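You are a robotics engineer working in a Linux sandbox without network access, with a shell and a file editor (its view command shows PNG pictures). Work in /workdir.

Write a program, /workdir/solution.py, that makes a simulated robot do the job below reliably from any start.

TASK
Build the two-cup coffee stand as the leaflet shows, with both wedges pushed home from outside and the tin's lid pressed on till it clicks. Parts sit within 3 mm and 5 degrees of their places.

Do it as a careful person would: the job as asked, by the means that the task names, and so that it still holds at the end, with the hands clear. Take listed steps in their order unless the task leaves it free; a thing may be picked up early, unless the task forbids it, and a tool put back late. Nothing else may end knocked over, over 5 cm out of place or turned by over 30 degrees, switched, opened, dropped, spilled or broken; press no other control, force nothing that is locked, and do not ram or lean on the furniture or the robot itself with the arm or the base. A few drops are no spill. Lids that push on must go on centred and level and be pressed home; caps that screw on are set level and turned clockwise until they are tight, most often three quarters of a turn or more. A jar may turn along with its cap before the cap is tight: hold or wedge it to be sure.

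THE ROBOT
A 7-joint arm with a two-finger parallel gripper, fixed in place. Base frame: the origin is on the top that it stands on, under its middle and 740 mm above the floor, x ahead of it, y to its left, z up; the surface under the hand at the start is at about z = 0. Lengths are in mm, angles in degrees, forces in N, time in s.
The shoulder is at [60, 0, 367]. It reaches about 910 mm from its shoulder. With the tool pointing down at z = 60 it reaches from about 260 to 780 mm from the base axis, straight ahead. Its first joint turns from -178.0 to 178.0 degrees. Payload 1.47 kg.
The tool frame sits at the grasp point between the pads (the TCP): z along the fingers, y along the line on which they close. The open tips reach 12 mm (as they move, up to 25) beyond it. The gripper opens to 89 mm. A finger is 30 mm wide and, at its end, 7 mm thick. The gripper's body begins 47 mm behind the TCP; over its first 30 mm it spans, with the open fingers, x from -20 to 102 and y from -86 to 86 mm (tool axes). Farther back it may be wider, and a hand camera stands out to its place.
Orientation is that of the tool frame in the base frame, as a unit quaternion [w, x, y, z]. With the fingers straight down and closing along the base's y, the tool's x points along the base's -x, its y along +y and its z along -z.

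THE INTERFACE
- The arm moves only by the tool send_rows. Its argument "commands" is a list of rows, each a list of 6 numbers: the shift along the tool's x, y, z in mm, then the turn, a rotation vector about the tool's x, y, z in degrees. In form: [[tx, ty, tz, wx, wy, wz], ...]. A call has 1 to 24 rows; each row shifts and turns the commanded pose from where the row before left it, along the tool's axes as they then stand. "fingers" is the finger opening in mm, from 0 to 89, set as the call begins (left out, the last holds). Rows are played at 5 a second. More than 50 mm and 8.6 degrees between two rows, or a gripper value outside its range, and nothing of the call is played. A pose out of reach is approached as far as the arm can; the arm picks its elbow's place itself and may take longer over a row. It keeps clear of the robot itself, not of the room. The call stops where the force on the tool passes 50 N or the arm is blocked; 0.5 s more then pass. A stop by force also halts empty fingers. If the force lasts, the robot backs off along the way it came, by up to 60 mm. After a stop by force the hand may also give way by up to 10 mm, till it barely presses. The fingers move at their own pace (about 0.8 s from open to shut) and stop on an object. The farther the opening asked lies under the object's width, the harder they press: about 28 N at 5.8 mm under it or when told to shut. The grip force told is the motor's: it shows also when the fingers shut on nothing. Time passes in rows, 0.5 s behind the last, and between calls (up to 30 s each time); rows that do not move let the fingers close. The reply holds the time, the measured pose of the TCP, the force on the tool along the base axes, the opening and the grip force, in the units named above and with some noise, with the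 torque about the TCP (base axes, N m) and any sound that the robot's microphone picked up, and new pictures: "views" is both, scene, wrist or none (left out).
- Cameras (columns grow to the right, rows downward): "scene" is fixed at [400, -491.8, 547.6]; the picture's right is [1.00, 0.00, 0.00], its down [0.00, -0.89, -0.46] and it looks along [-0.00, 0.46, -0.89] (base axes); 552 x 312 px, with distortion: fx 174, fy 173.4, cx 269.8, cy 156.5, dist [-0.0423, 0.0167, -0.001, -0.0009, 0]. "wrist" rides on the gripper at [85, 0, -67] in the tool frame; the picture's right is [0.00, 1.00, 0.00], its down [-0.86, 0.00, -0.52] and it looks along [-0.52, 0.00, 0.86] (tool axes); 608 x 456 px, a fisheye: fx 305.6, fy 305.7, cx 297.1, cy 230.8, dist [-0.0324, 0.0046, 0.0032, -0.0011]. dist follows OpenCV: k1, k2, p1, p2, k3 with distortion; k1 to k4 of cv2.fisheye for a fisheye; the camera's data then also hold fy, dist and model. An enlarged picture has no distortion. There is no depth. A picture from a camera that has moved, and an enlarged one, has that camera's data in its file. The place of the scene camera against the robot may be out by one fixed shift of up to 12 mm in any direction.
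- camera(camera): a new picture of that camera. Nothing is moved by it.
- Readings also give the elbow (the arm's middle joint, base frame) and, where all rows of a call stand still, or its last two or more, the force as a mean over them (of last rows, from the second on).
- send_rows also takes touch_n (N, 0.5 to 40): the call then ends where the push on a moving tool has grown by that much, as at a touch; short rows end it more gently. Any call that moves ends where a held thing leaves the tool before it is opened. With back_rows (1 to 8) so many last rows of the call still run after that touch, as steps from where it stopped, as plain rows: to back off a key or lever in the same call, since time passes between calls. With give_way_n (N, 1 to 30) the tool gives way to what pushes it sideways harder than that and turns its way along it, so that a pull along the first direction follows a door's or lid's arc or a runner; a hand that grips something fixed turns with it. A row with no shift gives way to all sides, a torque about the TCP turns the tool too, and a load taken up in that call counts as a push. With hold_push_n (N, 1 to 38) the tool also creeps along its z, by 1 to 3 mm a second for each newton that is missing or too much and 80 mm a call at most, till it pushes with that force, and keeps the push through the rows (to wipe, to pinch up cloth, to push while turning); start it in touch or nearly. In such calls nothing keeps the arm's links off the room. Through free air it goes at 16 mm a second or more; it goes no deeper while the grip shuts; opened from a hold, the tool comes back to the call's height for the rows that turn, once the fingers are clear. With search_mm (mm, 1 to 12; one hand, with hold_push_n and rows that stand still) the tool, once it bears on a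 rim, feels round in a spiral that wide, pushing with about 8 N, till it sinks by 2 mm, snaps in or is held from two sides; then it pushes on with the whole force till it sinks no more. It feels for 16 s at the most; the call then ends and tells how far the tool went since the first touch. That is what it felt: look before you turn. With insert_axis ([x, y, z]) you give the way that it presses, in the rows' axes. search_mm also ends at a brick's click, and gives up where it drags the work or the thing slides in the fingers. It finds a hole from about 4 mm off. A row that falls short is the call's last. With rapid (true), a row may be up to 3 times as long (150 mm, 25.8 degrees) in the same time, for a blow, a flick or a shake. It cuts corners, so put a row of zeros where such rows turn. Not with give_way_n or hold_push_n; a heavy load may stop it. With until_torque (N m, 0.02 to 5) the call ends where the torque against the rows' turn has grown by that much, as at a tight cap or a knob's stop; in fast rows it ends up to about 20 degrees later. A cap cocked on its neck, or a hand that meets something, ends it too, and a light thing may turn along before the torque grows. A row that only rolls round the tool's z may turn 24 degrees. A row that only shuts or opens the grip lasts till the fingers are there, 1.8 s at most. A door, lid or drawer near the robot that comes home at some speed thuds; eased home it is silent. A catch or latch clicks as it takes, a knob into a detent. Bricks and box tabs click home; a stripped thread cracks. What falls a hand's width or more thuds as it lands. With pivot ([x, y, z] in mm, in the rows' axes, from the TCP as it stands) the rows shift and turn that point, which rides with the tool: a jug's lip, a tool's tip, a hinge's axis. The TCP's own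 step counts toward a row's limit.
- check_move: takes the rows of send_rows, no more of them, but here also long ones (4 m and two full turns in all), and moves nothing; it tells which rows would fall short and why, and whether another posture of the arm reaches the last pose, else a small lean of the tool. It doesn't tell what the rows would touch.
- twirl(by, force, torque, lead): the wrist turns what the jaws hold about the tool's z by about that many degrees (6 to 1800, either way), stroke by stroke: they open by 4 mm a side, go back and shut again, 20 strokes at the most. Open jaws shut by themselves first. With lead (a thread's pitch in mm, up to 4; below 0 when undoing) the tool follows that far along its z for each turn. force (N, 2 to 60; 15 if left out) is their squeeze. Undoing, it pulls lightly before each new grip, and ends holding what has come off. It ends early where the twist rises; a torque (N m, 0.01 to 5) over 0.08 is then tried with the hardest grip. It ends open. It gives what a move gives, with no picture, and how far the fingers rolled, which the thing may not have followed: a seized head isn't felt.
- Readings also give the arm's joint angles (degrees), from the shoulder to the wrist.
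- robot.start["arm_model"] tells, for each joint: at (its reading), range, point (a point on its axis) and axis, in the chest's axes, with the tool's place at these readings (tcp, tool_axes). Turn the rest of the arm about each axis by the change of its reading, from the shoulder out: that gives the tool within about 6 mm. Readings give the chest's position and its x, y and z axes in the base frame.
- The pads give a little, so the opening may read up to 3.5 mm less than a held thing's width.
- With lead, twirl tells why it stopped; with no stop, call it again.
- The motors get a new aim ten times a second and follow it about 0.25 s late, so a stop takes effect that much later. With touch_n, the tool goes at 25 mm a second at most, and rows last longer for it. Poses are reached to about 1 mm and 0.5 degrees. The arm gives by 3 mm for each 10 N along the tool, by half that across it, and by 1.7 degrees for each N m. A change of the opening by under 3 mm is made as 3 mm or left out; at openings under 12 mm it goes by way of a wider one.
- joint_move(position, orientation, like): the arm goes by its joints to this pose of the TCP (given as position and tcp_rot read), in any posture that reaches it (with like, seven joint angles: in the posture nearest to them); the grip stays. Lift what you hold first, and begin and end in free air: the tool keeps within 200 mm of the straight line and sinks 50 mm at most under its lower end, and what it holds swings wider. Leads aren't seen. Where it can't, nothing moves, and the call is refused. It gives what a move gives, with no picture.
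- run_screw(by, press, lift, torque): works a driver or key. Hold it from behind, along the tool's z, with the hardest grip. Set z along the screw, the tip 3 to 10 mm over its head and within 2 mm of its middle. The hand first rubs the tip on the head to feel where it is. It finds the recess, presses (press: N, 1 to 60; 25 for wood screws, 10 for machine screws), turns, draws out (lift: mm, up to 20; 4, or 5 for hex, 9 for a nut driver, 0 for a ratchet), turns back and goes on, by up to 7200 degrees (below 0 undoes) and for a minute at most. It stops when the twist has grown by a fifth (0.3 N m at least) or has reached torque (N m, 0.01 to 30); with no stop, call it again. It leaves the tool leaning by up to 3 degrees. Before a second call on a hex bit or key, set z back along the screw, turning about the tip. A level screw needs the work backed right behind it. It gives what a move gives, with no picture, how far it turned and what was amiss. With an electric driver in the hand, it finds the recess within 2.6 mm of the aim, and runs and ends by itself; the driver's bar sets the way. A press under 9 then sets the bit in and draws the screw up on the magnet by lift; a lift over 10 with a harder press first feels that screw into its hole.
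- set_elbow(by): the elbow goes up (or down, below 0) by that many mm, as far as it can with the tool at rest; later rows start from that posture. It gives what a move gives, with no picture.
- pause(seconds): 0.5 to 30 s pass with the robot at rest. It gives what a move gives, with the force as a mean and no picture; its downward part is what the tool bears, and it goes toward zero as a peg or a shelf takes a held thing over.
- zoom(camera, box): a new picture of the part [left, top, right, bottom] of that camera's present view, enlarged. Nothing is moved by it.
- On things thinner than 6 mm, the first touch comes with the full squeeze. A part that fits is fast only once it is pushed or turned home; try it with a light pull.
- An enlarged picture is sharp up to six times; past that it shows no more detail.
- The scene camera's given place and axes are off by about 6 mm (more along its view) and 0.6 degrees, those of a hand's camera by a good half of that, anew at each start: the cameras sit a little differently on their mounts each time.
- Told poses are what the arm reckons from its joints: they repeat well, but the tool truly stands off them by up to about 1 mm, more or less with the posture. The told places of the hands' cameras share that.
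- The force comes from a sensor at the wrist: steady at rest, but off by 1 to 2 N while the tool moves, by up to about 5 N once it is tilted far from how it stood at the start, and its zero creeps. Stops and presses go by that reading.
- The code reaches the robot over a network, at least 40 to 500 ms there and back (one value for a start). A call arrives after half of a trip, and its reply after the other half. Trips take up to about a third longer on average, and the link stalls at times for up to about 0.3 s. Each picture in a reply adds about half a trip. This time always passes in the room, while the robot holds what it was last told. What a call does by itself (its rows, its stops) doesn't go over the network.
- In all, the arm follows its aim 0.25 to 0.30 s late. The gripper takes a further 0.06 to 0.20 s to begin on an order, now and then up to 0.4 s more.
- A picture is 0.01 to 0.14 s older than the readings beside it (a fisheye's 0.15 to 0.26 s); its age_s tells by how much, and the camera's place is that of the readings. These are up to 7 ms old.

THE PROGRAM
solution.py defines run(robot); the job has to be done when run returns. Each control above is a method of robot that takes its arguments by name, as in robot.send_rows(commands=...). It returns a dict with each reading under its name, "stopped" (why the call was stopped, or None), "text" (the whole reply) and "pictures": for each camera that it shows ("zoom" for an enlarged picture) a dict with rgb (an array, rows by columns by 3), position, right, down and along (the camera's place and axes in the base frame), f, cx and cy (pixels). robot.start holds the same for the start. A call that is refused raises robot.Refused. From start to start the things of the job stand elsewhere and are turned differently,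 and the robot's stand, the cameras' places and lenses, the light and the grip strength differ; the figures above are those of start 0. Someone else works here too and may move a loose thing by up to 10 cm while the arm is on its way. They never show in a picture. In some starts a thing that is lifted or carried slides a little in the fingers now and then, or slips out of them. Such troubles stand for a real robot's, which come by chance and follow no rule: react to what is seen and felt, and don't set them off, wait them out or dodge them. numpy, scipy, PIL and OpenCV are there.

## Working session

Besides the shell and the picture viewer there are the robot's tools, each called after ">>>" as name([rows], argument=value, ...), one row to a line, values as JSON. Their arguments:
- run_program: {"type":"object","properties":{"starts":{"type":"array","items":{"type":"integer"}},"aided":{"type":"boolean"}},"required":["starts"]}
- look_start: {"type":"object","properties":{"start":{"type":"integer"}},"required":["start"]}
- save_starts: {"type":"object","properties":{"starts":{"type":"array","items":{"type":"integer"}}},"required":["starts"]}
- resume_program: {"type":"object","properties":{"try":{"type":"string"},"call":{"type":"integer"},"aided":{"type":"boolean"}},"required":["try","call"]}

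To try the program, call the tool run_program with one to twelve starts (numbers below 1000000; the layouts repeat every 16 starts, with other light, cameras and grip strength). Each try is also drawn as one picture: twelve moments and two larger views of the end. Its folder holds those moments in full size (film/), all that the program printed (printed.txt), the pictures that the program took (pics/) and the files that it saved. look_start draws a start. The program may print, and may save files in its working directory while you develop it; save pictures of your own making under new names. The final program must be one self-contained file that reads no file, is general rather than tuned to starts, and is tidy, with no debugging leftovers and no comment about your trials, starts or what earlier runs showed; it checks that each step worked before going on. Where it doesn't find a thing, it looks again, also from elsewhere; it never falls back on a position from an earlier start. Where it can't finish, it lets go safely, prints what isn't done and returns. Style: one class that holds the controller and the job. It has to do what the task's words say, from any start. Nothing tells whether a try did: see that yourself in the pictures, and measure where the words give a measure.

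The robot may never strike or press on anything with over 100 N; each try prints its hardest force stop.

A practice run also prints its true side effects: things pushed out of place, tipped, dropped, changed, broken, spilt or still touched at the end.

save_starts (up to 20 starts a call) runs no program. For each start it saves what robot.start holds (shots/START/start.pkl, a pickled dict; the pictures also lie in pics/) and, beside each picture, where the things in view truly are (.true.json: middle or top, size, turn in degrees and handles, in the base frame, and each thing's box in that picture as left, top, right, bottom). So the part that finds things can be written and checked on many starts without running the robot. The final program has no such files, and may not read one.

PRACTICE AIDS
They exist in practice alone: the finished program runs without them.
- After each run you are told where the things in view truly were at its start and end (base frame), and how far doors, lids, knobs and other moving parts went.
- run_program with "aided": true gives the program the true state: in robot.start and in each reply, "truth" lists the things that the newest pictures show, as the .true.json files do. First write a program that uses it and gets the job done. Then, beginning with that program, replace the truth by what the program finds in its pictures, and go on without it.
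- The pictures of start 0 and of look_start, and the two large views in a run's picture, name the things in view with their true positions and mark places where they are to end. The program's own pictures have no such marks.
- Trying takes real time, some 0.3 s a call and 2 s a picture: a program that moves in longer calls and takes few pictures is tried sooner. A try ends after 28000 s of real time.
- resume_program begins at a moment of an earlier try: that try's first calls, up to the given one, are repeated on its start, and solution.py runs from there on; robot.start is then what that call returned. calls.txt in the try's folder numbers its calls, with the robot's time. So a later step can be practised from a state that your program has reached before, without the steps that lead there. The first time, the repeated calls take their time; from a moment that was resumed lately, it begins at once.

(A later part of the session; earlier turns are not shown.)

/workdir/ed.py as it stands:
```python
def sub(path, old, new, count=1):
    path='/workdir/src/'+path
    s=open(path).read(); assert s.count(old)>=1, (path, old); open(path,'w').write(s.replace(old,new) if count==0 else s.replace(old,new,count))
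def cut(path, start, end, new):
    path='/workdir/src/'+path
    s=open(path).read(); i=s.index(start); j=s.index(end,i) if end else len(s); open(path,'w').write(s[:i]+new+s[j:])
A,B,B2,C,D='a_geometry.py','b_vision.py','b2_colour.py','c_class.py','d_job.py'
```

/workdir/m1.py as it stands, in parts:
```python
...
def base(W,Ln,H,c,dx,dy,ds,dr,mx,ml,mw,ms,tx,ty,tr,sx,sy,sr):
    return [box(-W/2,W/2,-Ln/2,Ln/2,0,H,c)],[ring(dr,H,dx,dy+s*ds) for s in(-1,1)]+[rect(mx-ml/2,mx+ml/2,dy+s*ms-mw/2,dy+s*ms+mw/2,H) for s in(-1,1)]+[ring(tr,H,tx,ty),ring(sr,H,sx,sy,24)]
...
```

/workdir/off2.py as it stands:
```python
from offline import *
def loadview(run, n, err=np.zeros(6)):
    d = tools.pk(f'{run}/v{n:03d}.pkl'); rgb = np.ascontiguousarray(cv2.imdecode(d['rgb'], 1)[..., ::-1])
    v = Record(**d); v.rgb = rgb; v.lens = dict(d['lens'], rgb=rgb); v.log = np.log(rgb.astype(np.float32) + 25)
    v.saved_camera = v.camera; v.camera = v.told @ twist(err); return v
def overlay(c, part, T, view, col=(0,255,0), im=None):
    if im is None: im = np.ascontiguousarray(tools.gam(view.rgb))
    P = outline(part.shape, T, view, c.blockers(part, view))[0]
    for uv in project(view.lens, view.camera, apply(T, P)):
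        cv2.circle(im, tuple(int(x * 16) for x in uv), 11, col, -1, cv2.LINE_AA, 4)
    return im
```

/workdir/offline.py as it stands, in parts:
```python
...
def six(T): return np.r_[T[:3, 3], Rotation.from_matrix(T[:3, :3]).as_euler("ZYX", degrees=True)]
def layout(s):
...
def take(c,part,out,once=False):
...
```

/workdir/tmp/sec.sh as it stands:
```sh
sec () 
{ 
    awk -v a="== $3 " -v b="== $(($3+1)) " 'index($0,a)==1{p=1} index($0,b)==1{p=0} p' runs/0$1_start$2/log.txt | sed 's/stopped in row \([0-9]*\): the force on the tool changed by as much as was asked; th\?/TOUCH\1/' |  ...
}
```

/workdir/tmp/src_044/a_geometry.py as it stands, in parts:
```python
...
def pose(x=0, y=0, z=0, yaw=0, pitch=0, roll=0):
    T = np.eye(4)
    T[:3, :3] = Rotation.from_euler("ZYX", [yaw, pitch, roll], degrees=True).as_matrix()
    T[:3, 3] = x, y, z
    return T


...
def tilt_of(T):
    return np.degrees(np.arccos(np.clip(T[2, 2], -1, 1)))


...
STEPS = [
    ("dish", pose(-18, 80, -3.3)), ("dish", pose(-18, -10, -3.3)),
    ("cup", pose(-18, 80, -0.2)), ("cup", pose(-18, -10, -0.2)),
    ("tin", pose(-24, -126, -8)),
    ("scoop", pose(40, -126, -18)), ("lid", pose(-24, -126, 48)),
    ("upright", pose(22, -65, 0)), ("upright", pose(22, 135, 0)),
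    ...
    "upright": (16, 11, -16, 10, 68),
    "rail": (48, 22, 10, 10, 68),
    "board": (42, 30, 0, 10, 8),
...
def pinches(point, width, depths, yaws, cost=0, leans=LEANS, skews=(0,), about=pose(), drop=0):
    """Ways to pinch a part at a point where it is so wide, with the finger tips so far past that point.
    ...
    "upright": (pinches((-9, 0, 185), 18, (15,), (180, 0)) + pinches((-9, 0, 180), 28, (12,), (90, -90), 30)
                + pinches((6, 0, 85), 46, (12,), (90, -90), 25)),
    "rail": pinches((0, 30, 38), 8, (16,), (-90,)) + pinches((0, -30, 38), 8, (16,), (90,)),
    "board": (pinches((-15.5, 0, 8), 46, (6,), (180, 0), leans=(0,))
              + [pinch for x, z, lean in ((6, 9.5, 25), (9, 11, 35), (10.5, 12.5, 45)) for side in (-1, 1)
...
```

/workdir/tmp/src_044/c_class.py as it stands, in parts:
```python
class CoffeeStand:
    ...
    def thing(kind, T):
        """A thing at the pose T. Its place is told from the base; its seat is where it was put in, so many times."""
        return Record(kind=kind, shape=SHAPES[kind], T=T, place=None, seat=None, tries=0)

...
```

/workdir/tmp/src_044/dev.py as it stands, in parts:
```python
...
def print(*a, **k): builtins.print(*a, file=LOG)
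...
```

>>> run_program(starts=[16,19,22,25,28,37], aided=true)

```text
start 16: the program ran to its end; ended at 2052 s after 684 calls; force stops 0; side effects: none; picture: runs/045_start16/film.png
truly, at the start (base frame, mm): drip dish middle [319.0, -499.0, 8.0], turned -92.0 degrees; enamel cup middle [89.0, -437.0, 29.0], turned -98.0 degrees; stand upright middle [440.0, 195.0, 116.0], turned -90.0 degrees; locking wedge middle [166.0, -117.0, 12.0], turned -71.0 degrees; brass collar middle [174.0, -677.0, 11.0], turned -53.0 degrees; flannel coffee sock middle [433.0, -542.0, 72.0], turned -90.0 degrees; drip dish middle [320.0, -595.0, 8.0], turned -90.0 degrees; enamel cup middle [221.0, -531.0, 29.0], turned -107.0 degrees; stand upright middle [440.0, 130.0, 116.0], turned -90.0 degrees; locking wedge middle [204.0, -253.0, 12.0], turned 97.0 degrees; brass collar middle [359.0, -718.0, 11.0], turned -63.0 degrees; flannel coffee sock middle [433.0, -628.0, 72.0], turned -90.0 degrees; name rail middle [375.0, 95.0, 36.0], turned -90.0 degrees; stand top board middle [226.0, 75.0, 7.0], turned -103.0 degrees; painted crest middle [445.0, 55.0, 42.0], turned -90.0 degrees; wooden coffee scoop middle [448.0, -17.0, 62.0], turned -90.0 degrees
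truly, at the end (base frame, mm): drip dish middle [297.0, -170.0, 32.0], turned -33.0 degrees; enamel cup middle [285.0, -171.0, 57.0], turned -91.0 degrees; stand upright middle [440.0, 195.0, 116.0], turned -90.0 degrees; locking wedge middle [320.0, -481.0, 12.0], turned 49.0 degrees; brass collar middle [174.0, -677.0, 11.0], turned -53.0 degrees; flannel coffee sock middle [433.0, -542.0, 72.0], turned -90.0 degrees; drip dish middle [297.0, -261.0, 32.0], turned -90.0 degrees; enamel cup middle [285.0, -261.0, 57.0], turned -90.0 degrees; stand upright middle [486.0, -79.0, 75.0], turned -83.0 degrees; locking wedge middle [120.0, -561.0, 12.0], turned 67.0 degrees; brass collar middle [359.0, -718.0, 11.0], turned -63.0 degrees; flannel coffee sock middle [433.0, -628.0, 72.0], turned -90.0 degrees; name rail middle [375.0, 95.0, 36.0], turned -90.0 degrees; stand top board middle [226.0, 75.0, 7.0], turned -103.0 degrees; painted crest middle [445.0, 55.0, 42.0], turned -90.0 degrees; wooden coffee scoop middle [358.0, -376.0, 66.0], turned -90.0 degrees
trouble 332 the lid slipped out of the fingers
trouble 387 the upright slipped out of the fingers
trouble 566 the hand has no room to take the upright
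trouble 663 the hand has no room to take the upright
trouble 670 the hand has no room to take the upright
trouble 677 the hand has no room to take the upright
gave up upright the hand has no room to take the upright
FAILED at 8 684 RuntimeError('the hand has no room to take the upright')

start 19: the program ran to its end; ended at 761 s after 437 calls; force stops 0; side effects: none; picture: runs/045_start19/film.png
truly, at the start (base frame, mm): drip dish middle [300.0, -479.0, 8.0], turned -98.0 degrees; enamel cup middle [88.0, -462.0, 29.0], turned -67.0 degrees; stand upright middle [440.0, 195.0, 116.0], turned -90.0 degrees; locking wedge middle [123.0, -173.0, 12.0], turned -68.0 degrees; brass collar middle [233.0, -695.0, 11.0], turned -86.0 degrees; flannel coffee sock middle [433.0, -542.0, 72.0], turned -90.0 degrees; drip dish middle [251.0, -589.0, 8.0], turned -106.0 degrees; enamel cup middle [121.0, -567.0, 29.0], turned -98.0 degrees; stand upright middle [440.0, 130.0, 116.0], turned -90.0 degrees; locking wedge middle [186.0, -195.0, 12.0], turned 61.0 degrees; brass collar middle [375.0, -719.0, 11.0], turned -104.0 degrees; flannel coffee sock middle [433.0, -628.0, 72.0], turned -90.0 degrees; name rail middle [375.0, 95.0, 36.0], turned -90.0 degrees; stand top board middle [234.0, 112.0, 7.0], turned -105.0 degrees; painted crest middle [445.0, 55.0, 42.0], turned -90.0 degrees; wooden coffee scoop middle [448.0, -17.0, 62.0], turned -90.0 degrees
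truly, at the end (base frame, mm): drip dish middle [298.0, -170.0, 32.0], turned -68.0 degrees; enamel cup middle [286.0, -171.0, 57.0], turned -90.0 degrees; stand upright middle [440.0, 195.0, 116.0], turned -90.0 degrees; locking wedge middle [320.0, -499.0, 12.0], turned -98.0 degrees; brass collar middle [233.0, -695.0, 11.0], turned -86.0 degrees; flannel coffee sock middle [433.0, -542.0, 72.0], turned -90.0 degrees; drip dish middle [297.0, -261.0, 32.0], turned -104.0 degrees; enamel cup middle [286.0, -261.0, 57.0], turned -90.0 degrees; stand upright middle [488.0, -101.0, 57.0], turned -93.0 degrees; locking wedge middle [220.0, -501.0, 12.0], turned 61.0 degrees; brass collar middle [375.0, -719.0, 11.0], turned -104.0 degrees; flannel coffee sock middle [433.0, -628.0, 72.0], turned -90.0 degrees; name rail middle [375.0, 95.0, 36.0], turned -90.0 degrees; stand top board middle [234.0, 112.0, 7.0], turned -105.0 degrees; painted crest middle [445.0, 55.0, 42.0], turned -90.0 degrees; wooden coffee scoop middle [358.0, -376.0, 66.0], turned -90.0 degrees
trouble 333 the lid slipped out of the fingers
trouble 395 the upright slipped out of the fingers
trouble 409 the hand has no room to take the upright
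trouble 416 the hand has no room to take the upright
trouble 423 the hand has no room to take the upright
trouble 430 the hand has no room to take the upright
gave up upright the hand has no room to take the upright
FAILED at 8 437 RuntimeError('the hand has no room to take the upright')

start 22: the program ran to its end; ended at 602 s after 409 calls; force stops 0; side effects: none; picture: runs/045_start22/film.png
truly, at the start (base frame, mm): drip dish middle [288.0, -476.0, 8.0], turned -95.0 degrees; enamel cup middle [179.0, -472.0, 29.0], turned -117.0 degrees; stand upright middle [440.0, 195.0, 116.0], turned -90.0 degrees; locking wedge middle [212.0, -118.0, 12.0], turned -92.0 degrees; brass collar middle [221.0, -719.0, 11.0], turned -117.0 degrees; flannel coffee sock middle [433.0, -542.0, 72.0], turned -90.0 degrees; drip dish middle [266.0, -607.0, 8.0], turned -76.0 degrees; enamel cup middle [163.0, -602.0, 29.0], turned -73.0 degrees; stand upright middle [440.0, 130.0, 116.0], turned -90.0 degrees; locking wedge middle [136.0, -248.0, 12.0], turned 98.0 degrees; brass collar middle [311.0, -712.0, 11.0], turned -81.0 degrees; flannel coffee sock middle [433.0, -628.0, 72.0], turned -90.0 degrees; name rail middle [375.0, 95.0, 36.0], turned -90.0 degrees; stand top board middle [217.0, 67.0, 7.0], turned -84.0 degrees; painted crest middle [445.0, 55.0, 42.0], turned -90.0 degrees; wooden coffee scoop middle [448.0, -17.0, 62.0], turned -90.0 degrees
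truly, at the end (base frame, mm): drip dish middle [297.0, -170.0, 32.0], turned -65.0 degrees; enamel cup middle [286.0, -170.0, 57.0], turned -90.0 degrees; stand upright middle [440.0, 195.0, 116.0], turned -90.0 degrees; locking wedge middle [280.0, -499.0, 12.0], turned -92.0 degrees; brass collar middle [221.0, -719.0, 11.0], turned -117.0 degrees; flannel coffee sock middle [433.0, -542.0, 72.0], turned -90.0 degrees; drip dish middle [297.0, -260.0, 32.0], turned -69.0 degrees; enamel cup middle [286.0, -261.0, 57.0], turned -91.0 degrees; stand upright middle [489.0, -96.0, 69.0], turned -89.0 degrees; locking wedge middle [136.0, -248.0, 12.0], turned 98.0 degrees; brass collar middle [311.0, -712.0, 11.0], turned -81.0 degrees; flannel coffee sock middle [433.0, -628.0, 72.0], turned -90.0 degrees; name rail middle [375.0, 95.0, 36.0], turned -90.0 degrees; stand top board middle [217.0, 67.0, 7.0], turned -84.0 degrees; painted crest middle [445.0, 55.0, 42.0], turned -90.0 degrees; wooden coffee scoop middle [358.0, -376.0, 66.0], turned -90.0 degrees
trouble 309 the lid slipped out of the fingers
trouble 364 the upright slipped out of the fingers
trouble 378 the hand has no room to take the upright
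trouble 385 the hand has no room to take the upright
trouble 393 the hand has no room to take the upright
trouble 401 the hand has no room to take the upright
gave up upright the hand has no room to take the upright
FAILED at 8 409 RuntimeError('the hand has no room to take the upright')

start 25: the program ran to its end; ended at 2134 s after 692 calls; force stops 0; side effects: none; picture: runs/045_start25/film.png
truly, at the start (base frame, mm): drip dish middle [327.0, -492.0, 8.0], turned -86.0 degrees; enamel cup middle [109.0, -482.0, 29.0], turned -58.0 degrees; stand upright middle [440.0, 195.0, 116.0], turned -90.0 degrees; locking wedge middle [197.0, -127.0, 12.0], turned -120.0 degrees; brass collar middle [214.0, -732.0, 11.0], turned -74.0 degrees; flannel coffee sock middle [433.0, -542.0, 72.0], turned -90.0 degrees; drip dish middle [302.0, -595.0, 8.0], turned -59.0 degrees; enamel cup middle [161.0, -575.0, 29.0], turned -85.0 degrees; stand upright middle [440.0, 130.0, 116.0], turned -90.0 degrees; locking wedge middle [188.0, -285.0, 12.0], turned 89.0 degrees; brass collar middle [321.0, -719.0, 11.0], turned -97.0 degrees; flannel coffee sock middle [433.0, -628.0, 72.0], turned -90.0 degrees; name rail middle [375.0, 95.0, 36.0], turned -90.0 degrees; stand top board middle [220.0, 111.0, 7.0], turned -72.0 degrees; painted crest middle [445.0, 55.0, 42.0], turned -90.0 degrees; wooden coffee scoop middle [448.0, -17.0, 62.0], turned -90.0 degrees
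truly, at the end (base frame, mm): drip dish middle [298.0, -170.0, 32.0], turned -85.0 degrees; enamel cup middle [286.0, -170.0, 57.0], turned -90.0 degrees; stand upright middle [440.0, 195.0, 116.0], turned -90.0 degrees; locking wedge middle [200.0, -460.0, 12.0], turned 179.0 degrees; brass collar middle [214.0, -732.0, 11.0], turned -74.0 degrees; flannel coffee sock middle [433.0, -542.0, 72.0], turned -90.0 degrees; drip dish middle [297.0, -261.0, 32.0], turned -60.0 degrees; enamel cup middle [285.0, -260.0, 57.0], turned -89.0 degrees; stand upright middle [496.0, -31.0, 22.0], turned -6.0 degrees; locking wedge middle [260.0, -500.0, 12.0], turned 89.0 degrees; brass collar middle [321.0, -719.0, 11.0], turned -97.0 degrees; flannel coffee sock middle [433.0, -628.0, 72.0], turned -90.0 degrees; name rail middle [375.0, 95.0, 36.0], turned -90.0 degrees; stand top board middle [220.0, 111.0, 7.0], turned -72.0 degrees; painted crest middle [445.0, 55.0, 42.0], turned -91.0 degrees; wooden coffee scoop middle [358.0, -376.0, 66.0], turned -90.0 degrees
trouble 332 the lid slipped out of the fingers
trouble 387 the upright slipped out of the fingers
trouble 563 the upright is nowhere to be seen
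trouble 663 the hand has no room to take the upright
trouble 672 the hand has no room to take the upright
trouble 682 the hand has no room to take the upright
gave up upright the hand has no room to take the upright
FAILED at 8 692 RuntimeError('the hand has no room to take the upright')

start 28: the program ran to its end; ended at 870 s after 457 calls; force stops 0; side effects: none; picture: runs/045_start28/film.png
truly, at the start (base frame, mm): drip dish middle [322.0, -479.0, 8.0], turned -87.0 degrees; enamel cup middle [193.0, -511.0, 29.0], turned -76.0 degrees; stand upright middle [440.0, 195.0, 116.0], turned -90.0 degrees; locking wedge middle [117.0, -148.0, 12.0], turned -112.0 degrees; brass collar middle [104.0, -691.0, 11.0], turned -70.0 degrees; flannel coffee sock middle [433.0, -542.0, 72.0], turned -90.0 degrees; drip dish middle [295.0, -574.0, 8.0], turned -100.0 degrees; enamel cup middle [148.0, -596.0, 29.0], turned -89.0 degrees; stand upright middle [440.0, 130.0, 116.0], turned -90.0 degrees; locking wedge middle [183.0, -200.0, 12.0], turned 107.0 degrees; brass collar middle [251.0, -705.0, 11.0], turned -112.0 degrees; flannel coffee sock middle [433.0, -628.0, 72.0], turned -90.0 degrees; name rail middle [375.0, 95.0, 36.0], turned -90.0 degrees; stand top board middle [219.0, 123.0, 7.0], turned -108.0 degrees; painted crest middle [445.0, 55.0, 42.0], turned -90.0 degrees; wooden coffee scoop middle [448.0, -17.0, 62.0], turned -90.0 degrees
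truly, at the end (base frame, mm): drip dish middle [297.0, -169.0, 32.0], turned -54.0 degrees; enamel cup middle [287.0, -170.0, 57.0], turned -90.0 degrees; stand upright middle [440.0, 195.0, 116.0], turned -90.0 degrees; locking wedge middle [322.0, -541.0, 12.0], turned -142.0 degrees; brass collar middle [104.0, -691.0, 11.0], turned -70.0 degrees; flannel coffee sock middle [433.0, -542.0, 72.0], turned -90.0 degrees; drip dish middle [297.0, -260.0, 32.0], turned -98.0 degrees; enamel cup middle [286.0, -260.0, 57.0], turned -89.0 degrees; stand upright middle [489.0, -98.0, 78.0], turned -92.0 degrees; locking wedge middle [81.0, -463.0, 12.0], turned 107.0 degrees; brass collar middle [251.0, -705.0, 11.0], turned -112.0 degrees; flannel coffee sock middle [433.0, -628.0, 72.0], turned -90.0 degrees; name rail middle [375.0, 95.0, 36.0], turned -90.0 degrees; stand top board middle [219.0, 123.0, 7.0], turned -108.0 degrees; painted crest middle [445.0, 55.0, 42.0], turned -90.0 degrees; wooden coffee scoop middle [358.0, -376.0, 66.0], turned -90.0 degrees
trouble 334 the lid slipped out of the fingers
trouble 389 the upright slipped out of the fingers
trouble 429 the hand has no room to take the upright
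trouble 436 the hand has no room to take the upright
trouble 443 the hand has no room to take the upright
trouble 450 the hand has no room to take the upright
gave up upright the hand has no room to take the upright
FAILED at 8 457 RuntimeError('the hand has no room to take the upright')

start 37: the program ran to its end; ended at 1022 s after 525 calls; force stops 0; side effects: none; picture: runs/045_start37/film.png
truly, at the start (base frame, mm): drip dish middle [314.0, -381.0, 8.0], turned -102.0 degrees; enamel cup middle [172.0, -382.0, 29.0], turned -75.0 degrees; stand upright middle [440.0, 295.0, 116.0], turned -90.0 degrees; locking wedge middle [181.0, -31.0, 12.0], turned -86.0 degrees; brass collar middle [229.0, -626.0, 11.0], turned -103.0 degrees; flannel coffee sock middle [433.0, -442.0, 72.0], turned -90.0 degrees; drip dish middle [279.0, -478.0, 8.0], turned -88.0 degrees; enamel cup middle [129.0, -475.0, 29.0], turned -102.0 degrees; stand upright middle [440.0, 230.0, 116.0], turned -90.0 degrees; locking wedge middle [219.0, -174.0, 12.0], turned 89.0 degrees; brass collar middle [330.0, -613.0, 11.0], turned -111.0 degrees; flannel coffee sock middle [433.0, -528.0, 72.0], turned -90.0 degrees; name rail middle [375.0, 195.0, 36.0], turned -90.0 degrees; stand top board middle [217.0, 198.0, 7.0], turned -115.0 degrees; painted crest middle [445.0, 155.0, 42.0], turned -90.0 degrees; wooden coffee scoop middle [448.0, 83.0, 62.0], turned -90.0 degrees
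truly, at the end (base frame, mm): drip dish middle [296.0, -70.0, 32.0], turned -102.0 degrees; enamel cup middle [285.0, -71.0, 57.0], turned -90.0 degrees; stand upright middle [440.0, 295.0, 116.0], turned -90.0 degrees; locking wedge middle [320.0, -501.0, 12.0], turned 4.0 degrees; brass collar middle [229.0, -626.0, 11.0], turned -103.0 degrees; flannel coffee sock middle [433.0, -442.0, 72.0], turned -90.0 degrees; drip dish middle [297.0, -161.0, 32.0], turned -90.0 degrees; enamel cup middle [286.0, -161.0, 57.0], turned -90.0 degrees; stand upright middle [490.0, 0.0, 78.0], turned -89.0 degrees; locking wedge middle [281.0, -401.0, 12.0], turned 59.0 degrees; brass collar middle [330.0, -613.0, 11.0], turned -111.0 degrees; flannel coffee sock middle [433.0, -528.0, 72.0], turned -90.0 degrees; name rail middle [375.0, 195.0, 36.0], turned -90.0 degrees; stand top board middle [217.0, 198.0, 7.0], turned -115.0 degrees; painted crest middle [445.0, 155.0, 42.0], turned -90.0 degrees; wooden coffee scoop middle [358.0, -276.0, 66.0], turned -89.0 degrees
trouble 385 the lid slipped out of the fingers
trouble 440 the upright slipped out of the fingers
trouble 497 the hand has no room to take the upright
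trouble 504 the hand has no room to take the upright
trouble 511 the hand has no room to take the upright
trouble 518 the hand has no room to take the upright
gave up upright the hand has no room to take the upright
FAILED at 8 525 RuntimeError('the hand has no room to take the upright')
```

```bash
cd /workdir; source tmp/sec.sh; grep -h "DROPS\|TEST DROP" runs/045_*/log.txt | head -8; for s in 22 16 25; do echo == $s; sec 45 $s 8 22 200; done
```

```text
DROPS {'lid': (0.0, 35.67388858465433), 'upright': (0.5106292592020667, 36.68045210898709), 'board': (0.18373027443036702, 22.10702294932492), 'sock': (0.0, 10.756530486217805)}
TEST DROP lid 0.0 [ 133.43 -266.36   90.6     3.84   -0.      0.  ]
TEST DROP upright 0.51 [389.11 -96.76 172.2    0.27  -0.     0.  ]
DROPS {'lid': (0.0, 35.67388858465433), 'upright': (0.5106292592020667, 36.68045210898709), 'board': (0.18373027443036702, 22.10702294932492), 'sock': (0.0, 10.756530486217805)}
TEST DROP lid 0.0 [ 140.41 -316.64   91.2     0.53    0.      0.  ]
TEST DROP upright 0.51 [386.88 -97.26 172.18   0.34   0.11   0.11]
DROPS {'lid': (0.0, 35.67388858465433), 'upright': (0.5106292592020667, 36.68045210898709), 'board': (0.18373027443036702, 22.10702294932492), 'sock': (0.0, 10.756530486217805)}
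TEST DROP lid 0.0 [ 199.14 -280.57   90.9     0.95    0.      0.  ]
== 22
== 8 upright: call 347 t 464.5 cpu 47
 grip upright #0 lean 0 yaw 180 spin 0 room 24.5
 v76 upright ok 0.91 at [440.7 129.3  22.5  -0.    0.   -0. ] d [ 0.2 -0.7 -0.   0.   0.   0.1] TRUE[-0.7  0.7  0. ] y0 t0/0
 v77 upright ok 0.93 at [440.2 129.6  22.5   0.1   0.    0. ] d [-0.5  0.2  0.   0.  -0.   0.1] TRUE[-0.2  0.4  0. ] y0 t0/0
TEST DROP upright 0.51 [388.28 -97.08 172.9    0.08   0.     0.  ]
   #362 t486.7 send_ {'fingers': 30.0} p[380.0, -97.1, 368.7] F[-0.3, 0.0, 0.9] w29.6/0.0 q[-17, -28, 0, 136, 0, 72, -17]  {'heard': 'thud'}
TROUBLE 364 490.1 the upright slipped out of the fingers | t: 490.1 position: [379.9, -96.2, 368.5] tcp_rot: [0.0, 1.0, -0.002, 0.0] force: [0.3, 0.1, 0.9] mean force: [0.1, 0.08, 0.83] moment: [-0.02
Trying again, since the upright slipped out of the fingers.
 v78 base ok 0.92 at [ 315.5 -250.7   27.8   -0.1    0.     0. ] d [-0.6 -0.5 -0.  -0.  -0.  -0. ]
FIND AGAIN upright [440.18 129.57  22.5    0.08   0.     0.  ] near [379.9 -96.2 338.5]
 make_out v[80, 81] upright at [ 498. -116.    9.] 1002 -> 0.83 [407.3 -99.6  24.1  -6.7  61.5  -8.3]  TRUE[-0.6 -0.3  0.7] y8 t62/62 cpu 36
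FOUND [407.33 -99.61  24.13  -6.68  61.49  -8.3 ]
TROUBLE 378 507.3 the hand has no room to take the upright | t: 507.3 position: [516.2, -143.4, 285.9] tcp_rot: [0.001, 0.888, -0.46, 0.0] force: [0.5, 0.0, 0.7] moment: [0.01, 0.08, 0.01] gripper_wid
Trying again, since the hand has no room to take the upright.
 v82 base ok 0.93 at [ 315.4 -250.8   27.8   -0.2    0.     0. ] d [-0.7 -0.6  0.  -0.   0.  -0.1]
FIND AGAIN upright [407.33 -99.61  24.13  -6.68  61.49  -8.3 ] near [ 516.17 -143.45  255.9 ]
 make_out v[83, 84] upright at [490. -96.  68.] 1 -> 0.84 [ 407.3 -100.4   24.7   -7.3   61.6   -8.9]  TRUE[-0.8  0.2  0.4] y8 t62/62 cpu 1
FOUND [ 407.3  -100.36   24.67   -7.26   61.63   -8.92]
TROUBLE 385 551.0 the hand has no room to take the upright | t: 551.0 position: [466.2, -73.4, 306.2] tcp_rot: [0.0, 0.363, 0.932, 0.001] force: [0.1, -0.1, 0.9] moment: [0.03, 0.03, 0.0] gripper_widt
Trying again, since the hand has no room to take the upright.
 v85 base ok 0.91 at [ 315.3 -250.6   27.8   -0.1    0.     0. ] d [-0.9 -0.5 -0.  -0.  -0.  -0. ]
FIND AGAIN upright [ 407.3  -100.36   24.67   -7.26   61.63   -8.92] near [466.22 -73.34 276.2 ]
== 16
== 8 upright: call 370 t 529.8 cpu 46
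 grip upright #0 lean 0 yaw 180 spin 0 room 24.5
 v79 upright ok 0.88 at [440.8 129.7  22.5   0.3  -0.    0. ] d [-0.1 -0.3 -0.   0.   0.   0.4] TRUE[-0.8  0.3 -0. ] y0 t0/0
 v80 upright ok 0.87 at [440.5 130.   22.5   0.3  -0.    0. ] d [-0.3  0.3  0.   0.  -0.  -0. ] TRUE[-0.5  0.  -0. ] y0 t0/0
TEST DROP upright 0.51 [389.11 -96.76 172.2    0.27  -0.     0.  ]
   #385 t552.8 send_ {'fingers': 30.1} p[380.7, -97.0, 368.9] F[-0.1, -0.2, 0.0] w29.6/0.0 q[-16, -28, -1, 136, 0, 72, -17]  {'heard': 'thud'}
TROUBLE 387 556.2 the upright slipped out of the fingers | t: 556.2 position: [380.7, -97.0, 368.8] tcp_rot: [-0.001, 1.0, 0.004, -0.001] force: [-0.2, -0.2, 0.0] mean force: [-0.13, -0.16, -0.03] mom
Trying again, since the upright slipped out of the fingers.
 v81 base ok 0.92 at [ 315.8 -250.4   27.8   -0.1   -0.     0. ] d [-1.1 -0.8  0.   0.  -0.  -0.1]
FIND AGAIN upright [440.5  129.98  22.5    0.27  -0.     0.  ] near [380.64 -96.94 338.8 ]
 make_out v[83, 84] upright at [513. -75.   9.] 1002 -> 0.27 [ 533.6    7.6   43.6 -108.3  -83.2 -159.8]  TRUE[-50.9   6.2  41.8] y115 t57/96 cpu 34
 make_out v[85, 86] upright at [545.  20.   9.] 1002 -> 0.34 [531.1 107.   49.    6.8 -74.   86.4]  TRUE[-50.6 -92.6  24.4] y0 t57/89 cpu 38
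 make_out v[87, 88] upright at [238.  72.  23.] 1002 -> 0.22 [258.   -6.7  52.5  -0.7  84.7 -77.4]  TRUE[160.4 110.8  61.6] y1 t0/89 cpu 39
 make_out v[89] upright at [648. 109.   9.] 1002 -> 0.00 [440.5 130.   22.5   0.3  -0.    0. ]  TRUE[-0.5 65.  -0. ] y0 t0/0 cpu 0
 make_out v[91, 92] upright at [532. -84.   9.] 1002 -> 0.34 [ 577.1  -42.9  168.4  104.2   33.6 -159.5]  TRUE[-71.3  18.9 -20.4] y-97 t57/141 cpu 40
 make_out v[93, 94] upright at [534.  -1.   9.] 1002 -> 0.41 [ 580.6  -41.6  199.5   84.2  -12.1 -162.5]  TRUE[-68.6 -58.8 -37.3] y-77 t57/159 cpu 39
 make_out v[95, 96] upright at [236.  78.  23.] 1002 -> 0.30 [219.  195.   35.7 166.4  59.8 -90.5]  TRUE[242.4  91.   80.7] y-166 t0/90 cpu 40
 make_out v[97] upright at [ 622. -181.    9.] 1002 -> 0.00 [440.5 130.   22.5   0.3  -0.    0. ]  TRUE[-0.5 65.  -0. ] y0 t0/0 cpu 0
 make_out v[98, 99] upright at [381. -97.  37.] 1002 -> 0.30 [288.2 -62.1  75.3 -99.5 -22.  -31.8]  TRUE[144.3 -38.2 -74. ] y106 t57/38 cpu 40
 make_out v[101, 102] upright at [ 322. -186.   37.] 1002 -> 0.24 [ 352.9 -302.    24.6    0.3   10.9  -88.5]  TRUE[133.1 129.6  48. ] y7 t57/89 cpu 41
 make_out v[103, 104] upright at [ 516. -104.    9.] 1002 -> 0.27 [ 507.4  -27.9  166.7  -98.7  -46.5 -164.5]  TRUE[-36.3  17.3 -29.7] y106 t57/132 cpu 39
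 make_out v[105, 106] upright at [238.  68.  23.] 1002 -> 0.28 [236.3 -26.3  23.2 -12.9   0.3 -90.1]  TRUE[182.9 130.1  92.9] y13 t0/90 cpu 41
== 25
== 8 upright: call 370 t 552.7 cpu 46
 grip upright #0 lean 0 yaw 180 spin 0 room 24.5
 v79 upright ok 0.89 at [441.1 129.2  22.5   0.1  -0.    0. ] d [-0.1 -0.9 -0.   0.   0.   0.5] TRUE[-1.1  0.8 -0. ] y0 t0/0
 v80 upright ok 0.83 at [440.7 129.9  22.5   0.3  -0.    0. ] d [-0.4  0.7  0.   0.  -0.   0.2] TRUE[-0.7  0.1 -0. ] y0 t0/0
TEST DROP upright 0.51 [387.5  -96.97 172.19   0.33   0.11   0.23]
   #385 t576.9 send_ {'fingers': 30.0} p[379.5, -97.8, 368.9] F[-0.4, -0.5, -0.6] w29.6/0.1 q[-17, -28, 0, 136, 0, 72, -17]  {'heard': 'thud'}
TROUBLE 387 580.5 the upright slipped out of the fingers | t: 580.5 position: [379.5, -97.9, 368.9] tcp_rot: [-0.001, 1.0, 0.001, 0.0] force: [-0.4, -0.5, -0.6] mean force: [-0.32, -0.55, -0.6] moment
Trying again, since the upright slipped out of the fingers.
 v81 base ok 0.90 at [ 316.3 -251.6   27.8   -0.2   -0.     0. ] d [ 0.1 -0.4  0.  -0.  -0.   0. ]
FIND AGAIN upright [440.69 129.85  22.5    0.33  -0.     0.  ] near [379.5  -97.84 338.9 ]
 make_out v[83, 84] upright at [ 325. -244.   37.] 1002 -> 0.30 [ 320.1 -351.2   57.5  139.1  -89.4  130.3]  TRUE[174.9 226.7 -34.9] y-55 t90/90 cpu 36
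 make_out v[85, 86] upright at [561. -48.   9.] 1002 -> 0.34 [ 535.8 -120.7   29.1  156.    89.8   71.7]  TRUE[-49.1  -3.4  -7.2] y-72 t90/90 cpu 36
 make_out v[87, 88] upright at [245.  62.  23.] 1002 -> 0.35 [ 249.8  197.5   50.3  172.8   82.2 -114.5]  TRUE[162.7  86.7  71. ] y-173 t0/93 cpu 40
 make_out v[89, 90] upright at [615. -59.   9.] 1002 -> 0.28 [600.9 -68.9 203.  165.6   0.4 179.8]  TRUE[-105.7   37.8  -87.5] y-82 t90/180 cpu 38
 make_out v[92, 93] upright at [ 335. -235.   37.] 1002 -> 0.29 [ 326.6 -349.4   57.2   30.8  -89.4 -119.6]  TRUE[171.5 225.  -34.7] y53 t90/90 cpu 41
 make_out v[94, 95] upright at [560. -69.   9.] 1002 -> 0.29 [562.3  29.6   9.1 174.2   0.1 -90.1]  TRUE[-56.8  32.4  13. ] y-90 t90/90 cpu 42
 make_out v[96] upright at [ 620. -105.    9.] 1002 -> 0.00 [440.7 129.9  22.5   0.3  -0.    0. ]  TRUE[-0.7 65.1 -0. ] y0 t0/0 cpu 0
 make_out v[97, 98] upright at [232. 111.  23.] 1002 -> 0.30 [240.3 216.5  32.7  35.8 -86.   71.7]  TRUE[171.5  67.6  81.3] y-36 t0/89 cpu 42
 make_out v[99, 100] upright at [379. -98.  37.] 1002 -> 0.27 [385.1   5.7  57.2 -59.1 -89.7 131.9]  TRUE[138.5  52.6 -34.8] y143 t90/90 cpu 41
 make_out v[102, 103] upright at [ 318. -199.   37.] 1002 -> 0.25 [ 366.3 -105.8   37.   -19.4    0.    90.2]  TRUE[160.7 163.  -14.8] y103 t90/90 cpu 41
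 make_out v[104, 105] upright at [569. -36.   9.] 1002 -> 0.40 [542.6 -90.7  35.9 -96.8 -49.9   1.7]  TRUE[-52.3 -11.7 -74. ] y-179 t90/50 cpu 39
 make_out v[106, 107] upright at [570.  55.   9.] 1002 -> 0.31 [558.8  56.3 203.  -94.4   0.3 179.5]  TRUE[-62.1 -87.8 -87.5] y178 t90/179 cpu 39
```

View /workdir/runs/045_start22/film.png

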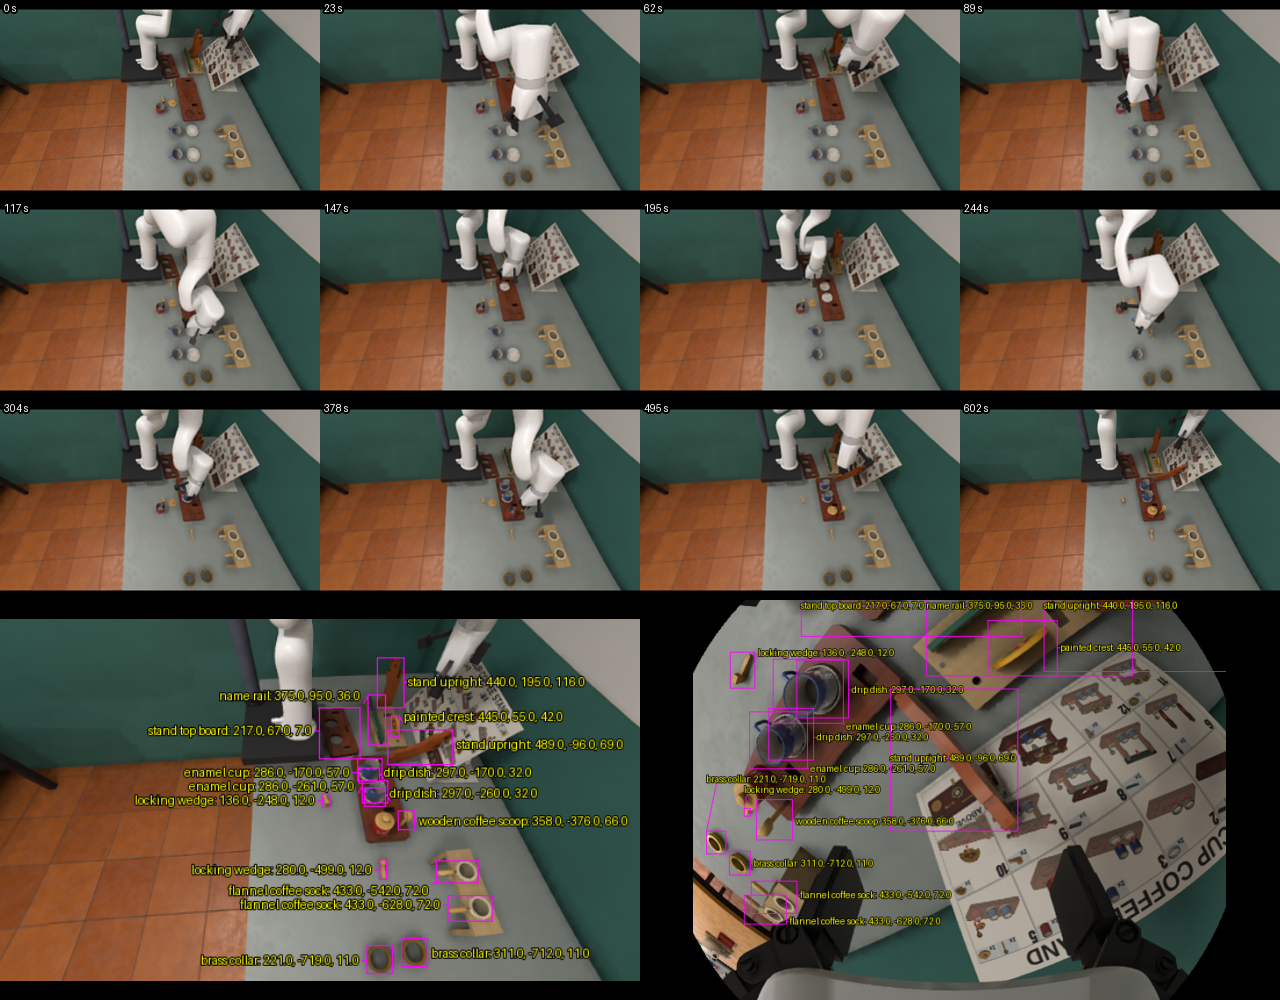

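```bash
cd /workdir; cat tmp/cover2.py; cat tmp/any2.py; grep -h "FOUND" runs/045_*/log.txt | cut -c1-80 | uniq | head -40
```

```text
from offline import *
kinds=sys.argv[1].split(','); rng=np.random.default_rng(0); N=int(sys.argv[2])
for kind in kinds:
    step=[i for i,(k,_) in enumerate(STEPS) if k==kind][-1]
    c=layout(0)
    for k,place in STEPS[:step]:
        parts=[t for t in c.things if t.kind==k and t.place is None]
        if not parts: c.things.append(c.thing(k,pose())); parts=[c.things[-1]]
        parts[0].place=place; parts[0].T=c.base.T@place
    for w,p in zip([t for t in c.things if t.kind=='wedge' and t.place is None],((100,-520),(280,-560))): w.T=pose(*p)
    part=[t for t in c.things if t.kind==kind and t.place is None][0]; part.place=STEPS[step][1]
    for r,rest in enumerate(rests(kind)):
        if tilt_of(rest)<3 and kind not in('crest','scoop'): continue
        print(kind,'rest',r,'down',(-rest[2,:3]).round(2),'h',round(apply(rest,part.shape.centre)[2],1))
        if apply(rest,part.shape.centre)[2]>1.6*min(apply(R,part.shape.centre)[2] for R in rests(kind)) and kind not in ROUND: continue
        for n in range(N):
            while True:
                p=rng.uniform([130,-650],[480,-50]) if kind not in('rail','upright','crest','scoop') else rng.uniform([200,-350],[520,150])
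                T=pose(*p,0,rng.uniform(0,360))@rest
                if c.room(part.shape,T,c.others(part))>3: break
            part.T=T; out=[]; t=time.time(); g0=c.choose_grip
            def cg(*a):
                g=g0(*a); out.append(f'spin{g.spin} sl{abs((part.T@g.T)[2,1]):.1f} w{g.width}'); return g
            c.choose_grip=cg
            take(c,part,out); del c.choose_grip
            print('   ',p.round(),round(yaw_of(T@inv(rest))),' '.join(out)[:210],f'{time.time()-t:.0f}s',flush=True)
from off2 import *
sys.path.insert(0,'tmp'); import any as A
ims=[]; rng=np.random.default_rng(1)
for d,kind,t,ns in A.cases(int(sys.argv[1]),eval(sys.argv[2])):
    if len(sys.argv)>3 and kind not in sys.argv[3]: continue
    c,part,V=A.setup(d,kind,ns); V=V[1:3]; c.views_of=lambda *a:V
    t0=time.time(); point=np.r_[t['centre'][:2]+rng.uniform(-15,15,2),0]
    yaws = np.linspace(0, 360, int(2 * part.shape.radius), endpoint=False)
    seeds = [pose(*point, yaw) @ rest for rest in rests(part.kind) for yaw in (yaws[:1] if part.kind in ROUND and abs(rest[2, 2]) > 0.99 else yaws)]
    ok=c.make_out(part,point,seeds,22,True); T=part.T
    print(d[5:],kind,ok,np.array([f[0] for f in c.last_fit.fits[1:]]),'err',(apply(T,part.shape.middle)-t['centre']).round(1),'tilt',round(tilt_of(T)),t['tilt'],'low',round(lowest(part.shape,T),1),f'{time.time()-t0:.0f}s',flush=True)
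    ims.append(overlay(c,part,T,V[0]))
tools.montage(ims,4,'tmp/a.png',0.6)
FOUND [ 136.11 -269.31    0.07    3.78   -0.02    0.21]
FOUND [ 570.08  -86.37   29.01 -175.89   89.76   91.48]
FOUND [409.81 -93.55  24.    -2.92  56.56 -11.45]
FOUND [409.93 -93.99  24.34  -3.62  56.71 -12.16]
FOUND [409.85 -93.88  24.14  -3.58  56.4  -12.06]
FOUND [410.03 -94.08  24.37  -3.6   56.39 -12.05]
FOUND [ 167.16 -297.78    0.43   -0.25    0.01    0.29]
FOUND [399.52 -96.09  26.93  -2.03  71.48   1.28]
FOUND [399.55 -95.97  27.14  -1.68  71.33   1.59]
FOUND [399.58 -95.92  27.17  -1.54  71.24   1.74]
FOUND [401.36 -95.93  27.23  -1.76  71.15   1.53]
FOUND [399.64 -95.97  26.81  -1.8   71.26   1.47]
FOUND [ 197.67 -281.6     1.16    1.46    0.44   -0.27]
FOUND [407.33 -99.61  24.13  -6.68  61.49  -8.3 ]
FOUND [ 407.3  -100.36   24.67   -7.26   61.63   -8.92]
FOUND [ 406.99 -100.1    24.86   -7.52   61.65   -9.16]
FOUND [ 406.91 -100.24   25.07   -7.5    61.41   -9.17]
FOUND [ 406.43 -100.45   25.61   -7.53   61.49   -9.18]
FOUND [ 137.88 -269.83    0.      2.44    0.      0.08]
FOUND [ 486.21 -123.13   18.45   -5.64   29.31  -89.28]
FOUND [ 486.42 -123.75   18.47   -5.61   29.26  -89.14]
FOUND [ 486.33 -123.86   18.35   -5.55   29.19  -88.88]
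FOUND [ 486.78 -123.83   19.18   -5.59   29.43  -89.28]
FOUND [ 166.13 -326.33    0.66    1.17   -0.05    0.17]
FOUND [413.52 -94.62  21.16  -1.89  53.01   0.34]
FOUND [413.79 -95.24  21.64  -2.03  52.77   0.18]
FOUND [413.86 -95.1   21.6   -1.99  52.76   0.22]
FOUND [413.59 -95.29  21.84  -2.01  52.71   0.2 ]
FOUND [413.91 -95.18  21.56  -1.93  52.73   0.24]
FOUND [ 159.24 -396.26    0.41    1.36   -0.17    0.18]
FOUND [415.97  -0.91  22.9    1.17  53.05   0.35]
FOUND [415.66  -0.03  22.24   1.21  52.66   0.44]
FOUND [415.88  -0.17  22.     1.12  52.65   0.37]
FOUND [415.76   0.    21.95   1.05  52.71   0.32]
FOUND [416.02  -0.1   21.54   1.04  52.75   0.31]
```

```bash
cd /workdir; python - <<'P'
from ed import *
sub(A,'''                + pinches((6, 0, 85), 46, (12,), (90, -90), 25)),''','''                + pinches((6, 0, 85), 46, (12,), (90, -90), 25)
                + [pinch for z in (125, 85, 45) for pinch in pinches((3, 0, z), 18, (12, 0), (180, 0), 25)]
                + [pinch for z in (150, 12) for pinch in pinches((0, 0, z), 58, (12,), (90, -90), 40)]),''')
sub(A,'''    "rail": pinches((0, 30, 38), 8, (16,), (-90,)) + pinches((0, -30, 38), 8, (16,), (90,)),''','''    "rail": (pinches((0, 30, 38), 8, (16,), (-90,)) + pinches((0, -30, 38), 8, (16,), (90,))
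             + [pinch for y in (0, 60, -60) for pinch in pinches((0, y, 24), 48, (4,), (0, 180), 20 + abs(y) / 6, about=pose(roll=90))]),''')
sub(A,'"rail": (48, 22, 10, 10, 68)','"rail": (48, 22, 10, 10, 100)')
P
cat > tmp/up1.py <<'P'
import sys; sys.path.insert(0,'/workdir')
from offline import *
def staged(kind,last=False):
    step=[i for i,(k,_) in enumerate(STEPS) if k==kind][-last]
    c=layout(0)
    for k,place in STEPS[:step]:
        parts=[t for t in c.things if t.kind==k and t.place is None]
        if not parts: c.things.append(c.thing(k,pose())); parts=[c.things[-1]]
        part=min(parts,key=lambda t:norm((t.T-c.base.T@place)[:2,3])); part.place=place; part.T=c.base.T@place
    for w,p in zip([t for t in c.things if t.kind=='wedge' and t.place is None],((100,-520),(280,-560))): w.T=pose(*p)
    part=min([t for t in c.things if t.kind==kind and t.place is None],key=lambda t:t.T[1,3]); part.place=STEPS[step][1]
    return c,part
def show(c,part):
    out=[]; t=time.time(); g0=c.choose_grip
    def cg(*a):
        g=g0(*a); out.append(f'spin{g.spin} sl{abs((part.T@g.T)[2,1]):.1f} w{g.width} rel{180-tilt_of(g.T):.0f}'); return g
    c.choose_grip=cg; was=six(part.T).round()
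    take(c,part,out); del c.choose_grip
    print('   ',was,' '.join(out)[:210],f'{time.time()-t:.0f}s',flush=True)
if __name__=='__main__':
    c,part=staged('upright')
    for p in ([409.81,-93.55,24,-2.92,56.56,-11.45],[399.52,-96.09,26.93,-2.03,71.48,1.28],[407.33,-99.61,24.13,-6.68,61.49,-8.3],[486.21,-123.13,18.45,-5.64,29.31,-89.28],[413.52,-94.62,21.16,-1.89,53.01,0.34]):
        part.T=pose(*p); show(c,part)
P
python tmp/up1.py; PYTHONPATH=$PYTHONPATH:/workdir python tmp/cover2.py rail,upright 8
```

```text
    [410. -94.  24.  -3.  57. -11.] spinNone sl0.1 w18 rel69 <tilt 92 drop 0> upright[#183 l-12 r16->201,-586 3s] spin0 sl0.1 w18 rel62 upright(#18 l-30 r25) 3s
    [400. -96.  27.  -2.  71.   1.] spinNone sl0.0 w18 rel83 <tilt 91 drop 0> upright[#183 l-12 r22->264,-567 3s] spin0 sl0.0 w18 rel61 upright(#18 l-30 r25) 3s
    [ 407. -100.   24.   -7.   61.   -8.] spinNone sl0.1 w18 rel74 <tilt 92 drop 0> upright[#183 l-12 r23->65,-239 3s] spin0 sl0.1 w18 rel62 upright(#6 l30 r25) 4s
    [ 486. -123.   18.   -6.   29.  -89.] !!the hand has no room to take the upright [ 486. -123.] 0s
    [414. -95.  21.  -2.  53.   0.] spin0 sl0.0 w18 rel65 upright(#158 l12 r25) 0s
rail rest 0 down [-1. -0. -0.] h 4.0
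    [ 455. -235.] 19 spin180 sl0.0 w48 rail(#43 l22 r10) 1s
    [ 504. -335.] 24 spin180 sl0.0 w48 rail(#41 l12 r25) 1s
    [ 473. -284.] -174 spin180 sl0.0 w48 rail(#26 l0 r25) 0s
    [ 456. -228.] 22 spin180 sl0.0 w48 rail(#43 l22 r11) 1s
    [ 490. -343.] -143 spin180 sl0.0 w48 rail(#39 l0 r25) 0s
    [ 469. -207.] -172 spin180 sl0.0 w48 rail(#52 l0 r21) 0s
    [ 507. -268.] 32 spin180 sl0.0 w48 rail(#95 l22 r14) 1s
    [ 433. -220.] 177 spin180 sl0.0 w48 rail(#26 l0 r5) 0s
rail rest 1 down [ 1. -0. -0.] h 4.0
    [ 512. -309.] 51 spin0 sl0.0 w48 rail(#39 l0 r25) 0s
    [ 519. -311.] -105 spin0 sl0.0 w48 rail(#26 l0 r25) 0s
    [ 515. -326.] -58 spin0 sl0.0 w48 rail(#26 l0 r25) 0s
    [ 491. -346.] -7 spin0 sl0.0 w48 rail(#26 l0 r25) 0s
    [ 504. -339.] -134 spin0 sl0.0 w48 rail(#26 l0 r25) 0s
    [ 478. -301.] 14 spin0 sl0.0 w48 rail(#26 l0 r25) 0s
    [ 429. -295.] -3 spin0 sl0.0 w48 rail(#26 l0 r1) 1s
    [ 459. -205.] 175 spin0 sl0.0 w48 rail(#53 l-12 r23) 0s
rail rest 2 down [ 0. -0.  1.] h 23.1
rail rest 4 down [-0. -1. -0.] h 126.0
rail rest 5 down [ 0.  1. -0.] h 126.0
upright rest 0 down [ 0.  1. -0.] h 9.0
    [ 461. -282.] 15 spin0 sl0.0 w58 upright(#255 l38 r9) 1s
    [ 481. -336.] -45 spinNone sl0.0 w46 <tilt 90 drop 0> upright[#52 l0 r25->-101,-448 5s] spin0 sl0.0 w58 upright(#255 l38 r21) 5s
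    [ 513. -313.] 122 spin180 sl0.0 w46 upright(#57 l-30 r8) 1s
    [ 497. -315.] -150 spin180 sl0.0 w46 upright(#57 l-30 r25) 1s
    [ 497. -318.] -79 spinNone sl0.0 w46 <tilt 90 drop 0> upright[#65 l0 r25->18,-258 4s] spin0 sl0.0 w58 upright(#255 l38 r25) 4s
    [ 509. -316.] 45 spin180 sl0.0 w46 upright(#57 l-30 r14) 1s
    [ 505. -286.] -80 spinNone sl0.0 w46 <tilt 90 drop 0> upright[#52 l0 r19->19,-257 3s] spin0 sl0.0 w58 upright(#255 l38 r25) 4s
    [ 508. -293.] 117 spin180 sl0.0 w46 upright(#57 l-30 r7) 0s
upright rest 1 down [-0. -1. -0.] h 9.0
    [ 470. -160.] -176 spinNone sl0.0 w58 <tilt 90 drop 0> upright[#260 l0 r6->-68,-318 3s] spin0 sl0.0 w46 upright(#70 l-30 r25) 3s
    [ 494. -338.] -11 spin0 sl0.0 w46 upright(#70 l-30 r21) 0s
    [ 511. -344.] -102 spinNone sl0.0 w46 <tilt 90 drop 0> upright[#52 l0 r25->-83,-380 5s] spin0 sl0.0 w46 upright(#70 l-30 r25) 5s
    [ 430. -170.] -178 spinNone sl0.0 w28 <tilt 90 drop 0> upright[#26 l0 r17->-65,-311 4s] spin0 sl0.0 w46 upright(#70 l-30 r25) 4s
    [ 516. -318.] -145 spin0 sl0.0 w46 upright(#70 l-30 r21) 0s
    [ 491. -285.] 18 spin0 sl0.0 w46 upright(#70 l-30 r25) 0s
    [ 508. -327.] -13 spin0 sl0.0 w46 upright(#70 l-30 r25) 0s
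    [ 460. -329.] 31 spinNone sl0.0 w46 <tilt 90 drop 0> upright[#52 l0 r22->-63,-308 5s] spin0 sl0.0 w46 upright(#70 l-30 r25) 5s
upright rest 2 down [-1. -0. -0.] h 27.9
upright rest 3 down [ 1. -0. -0.] h 30.1
upright rest 5 down [ 0. -0.  1.] h 116.4
```

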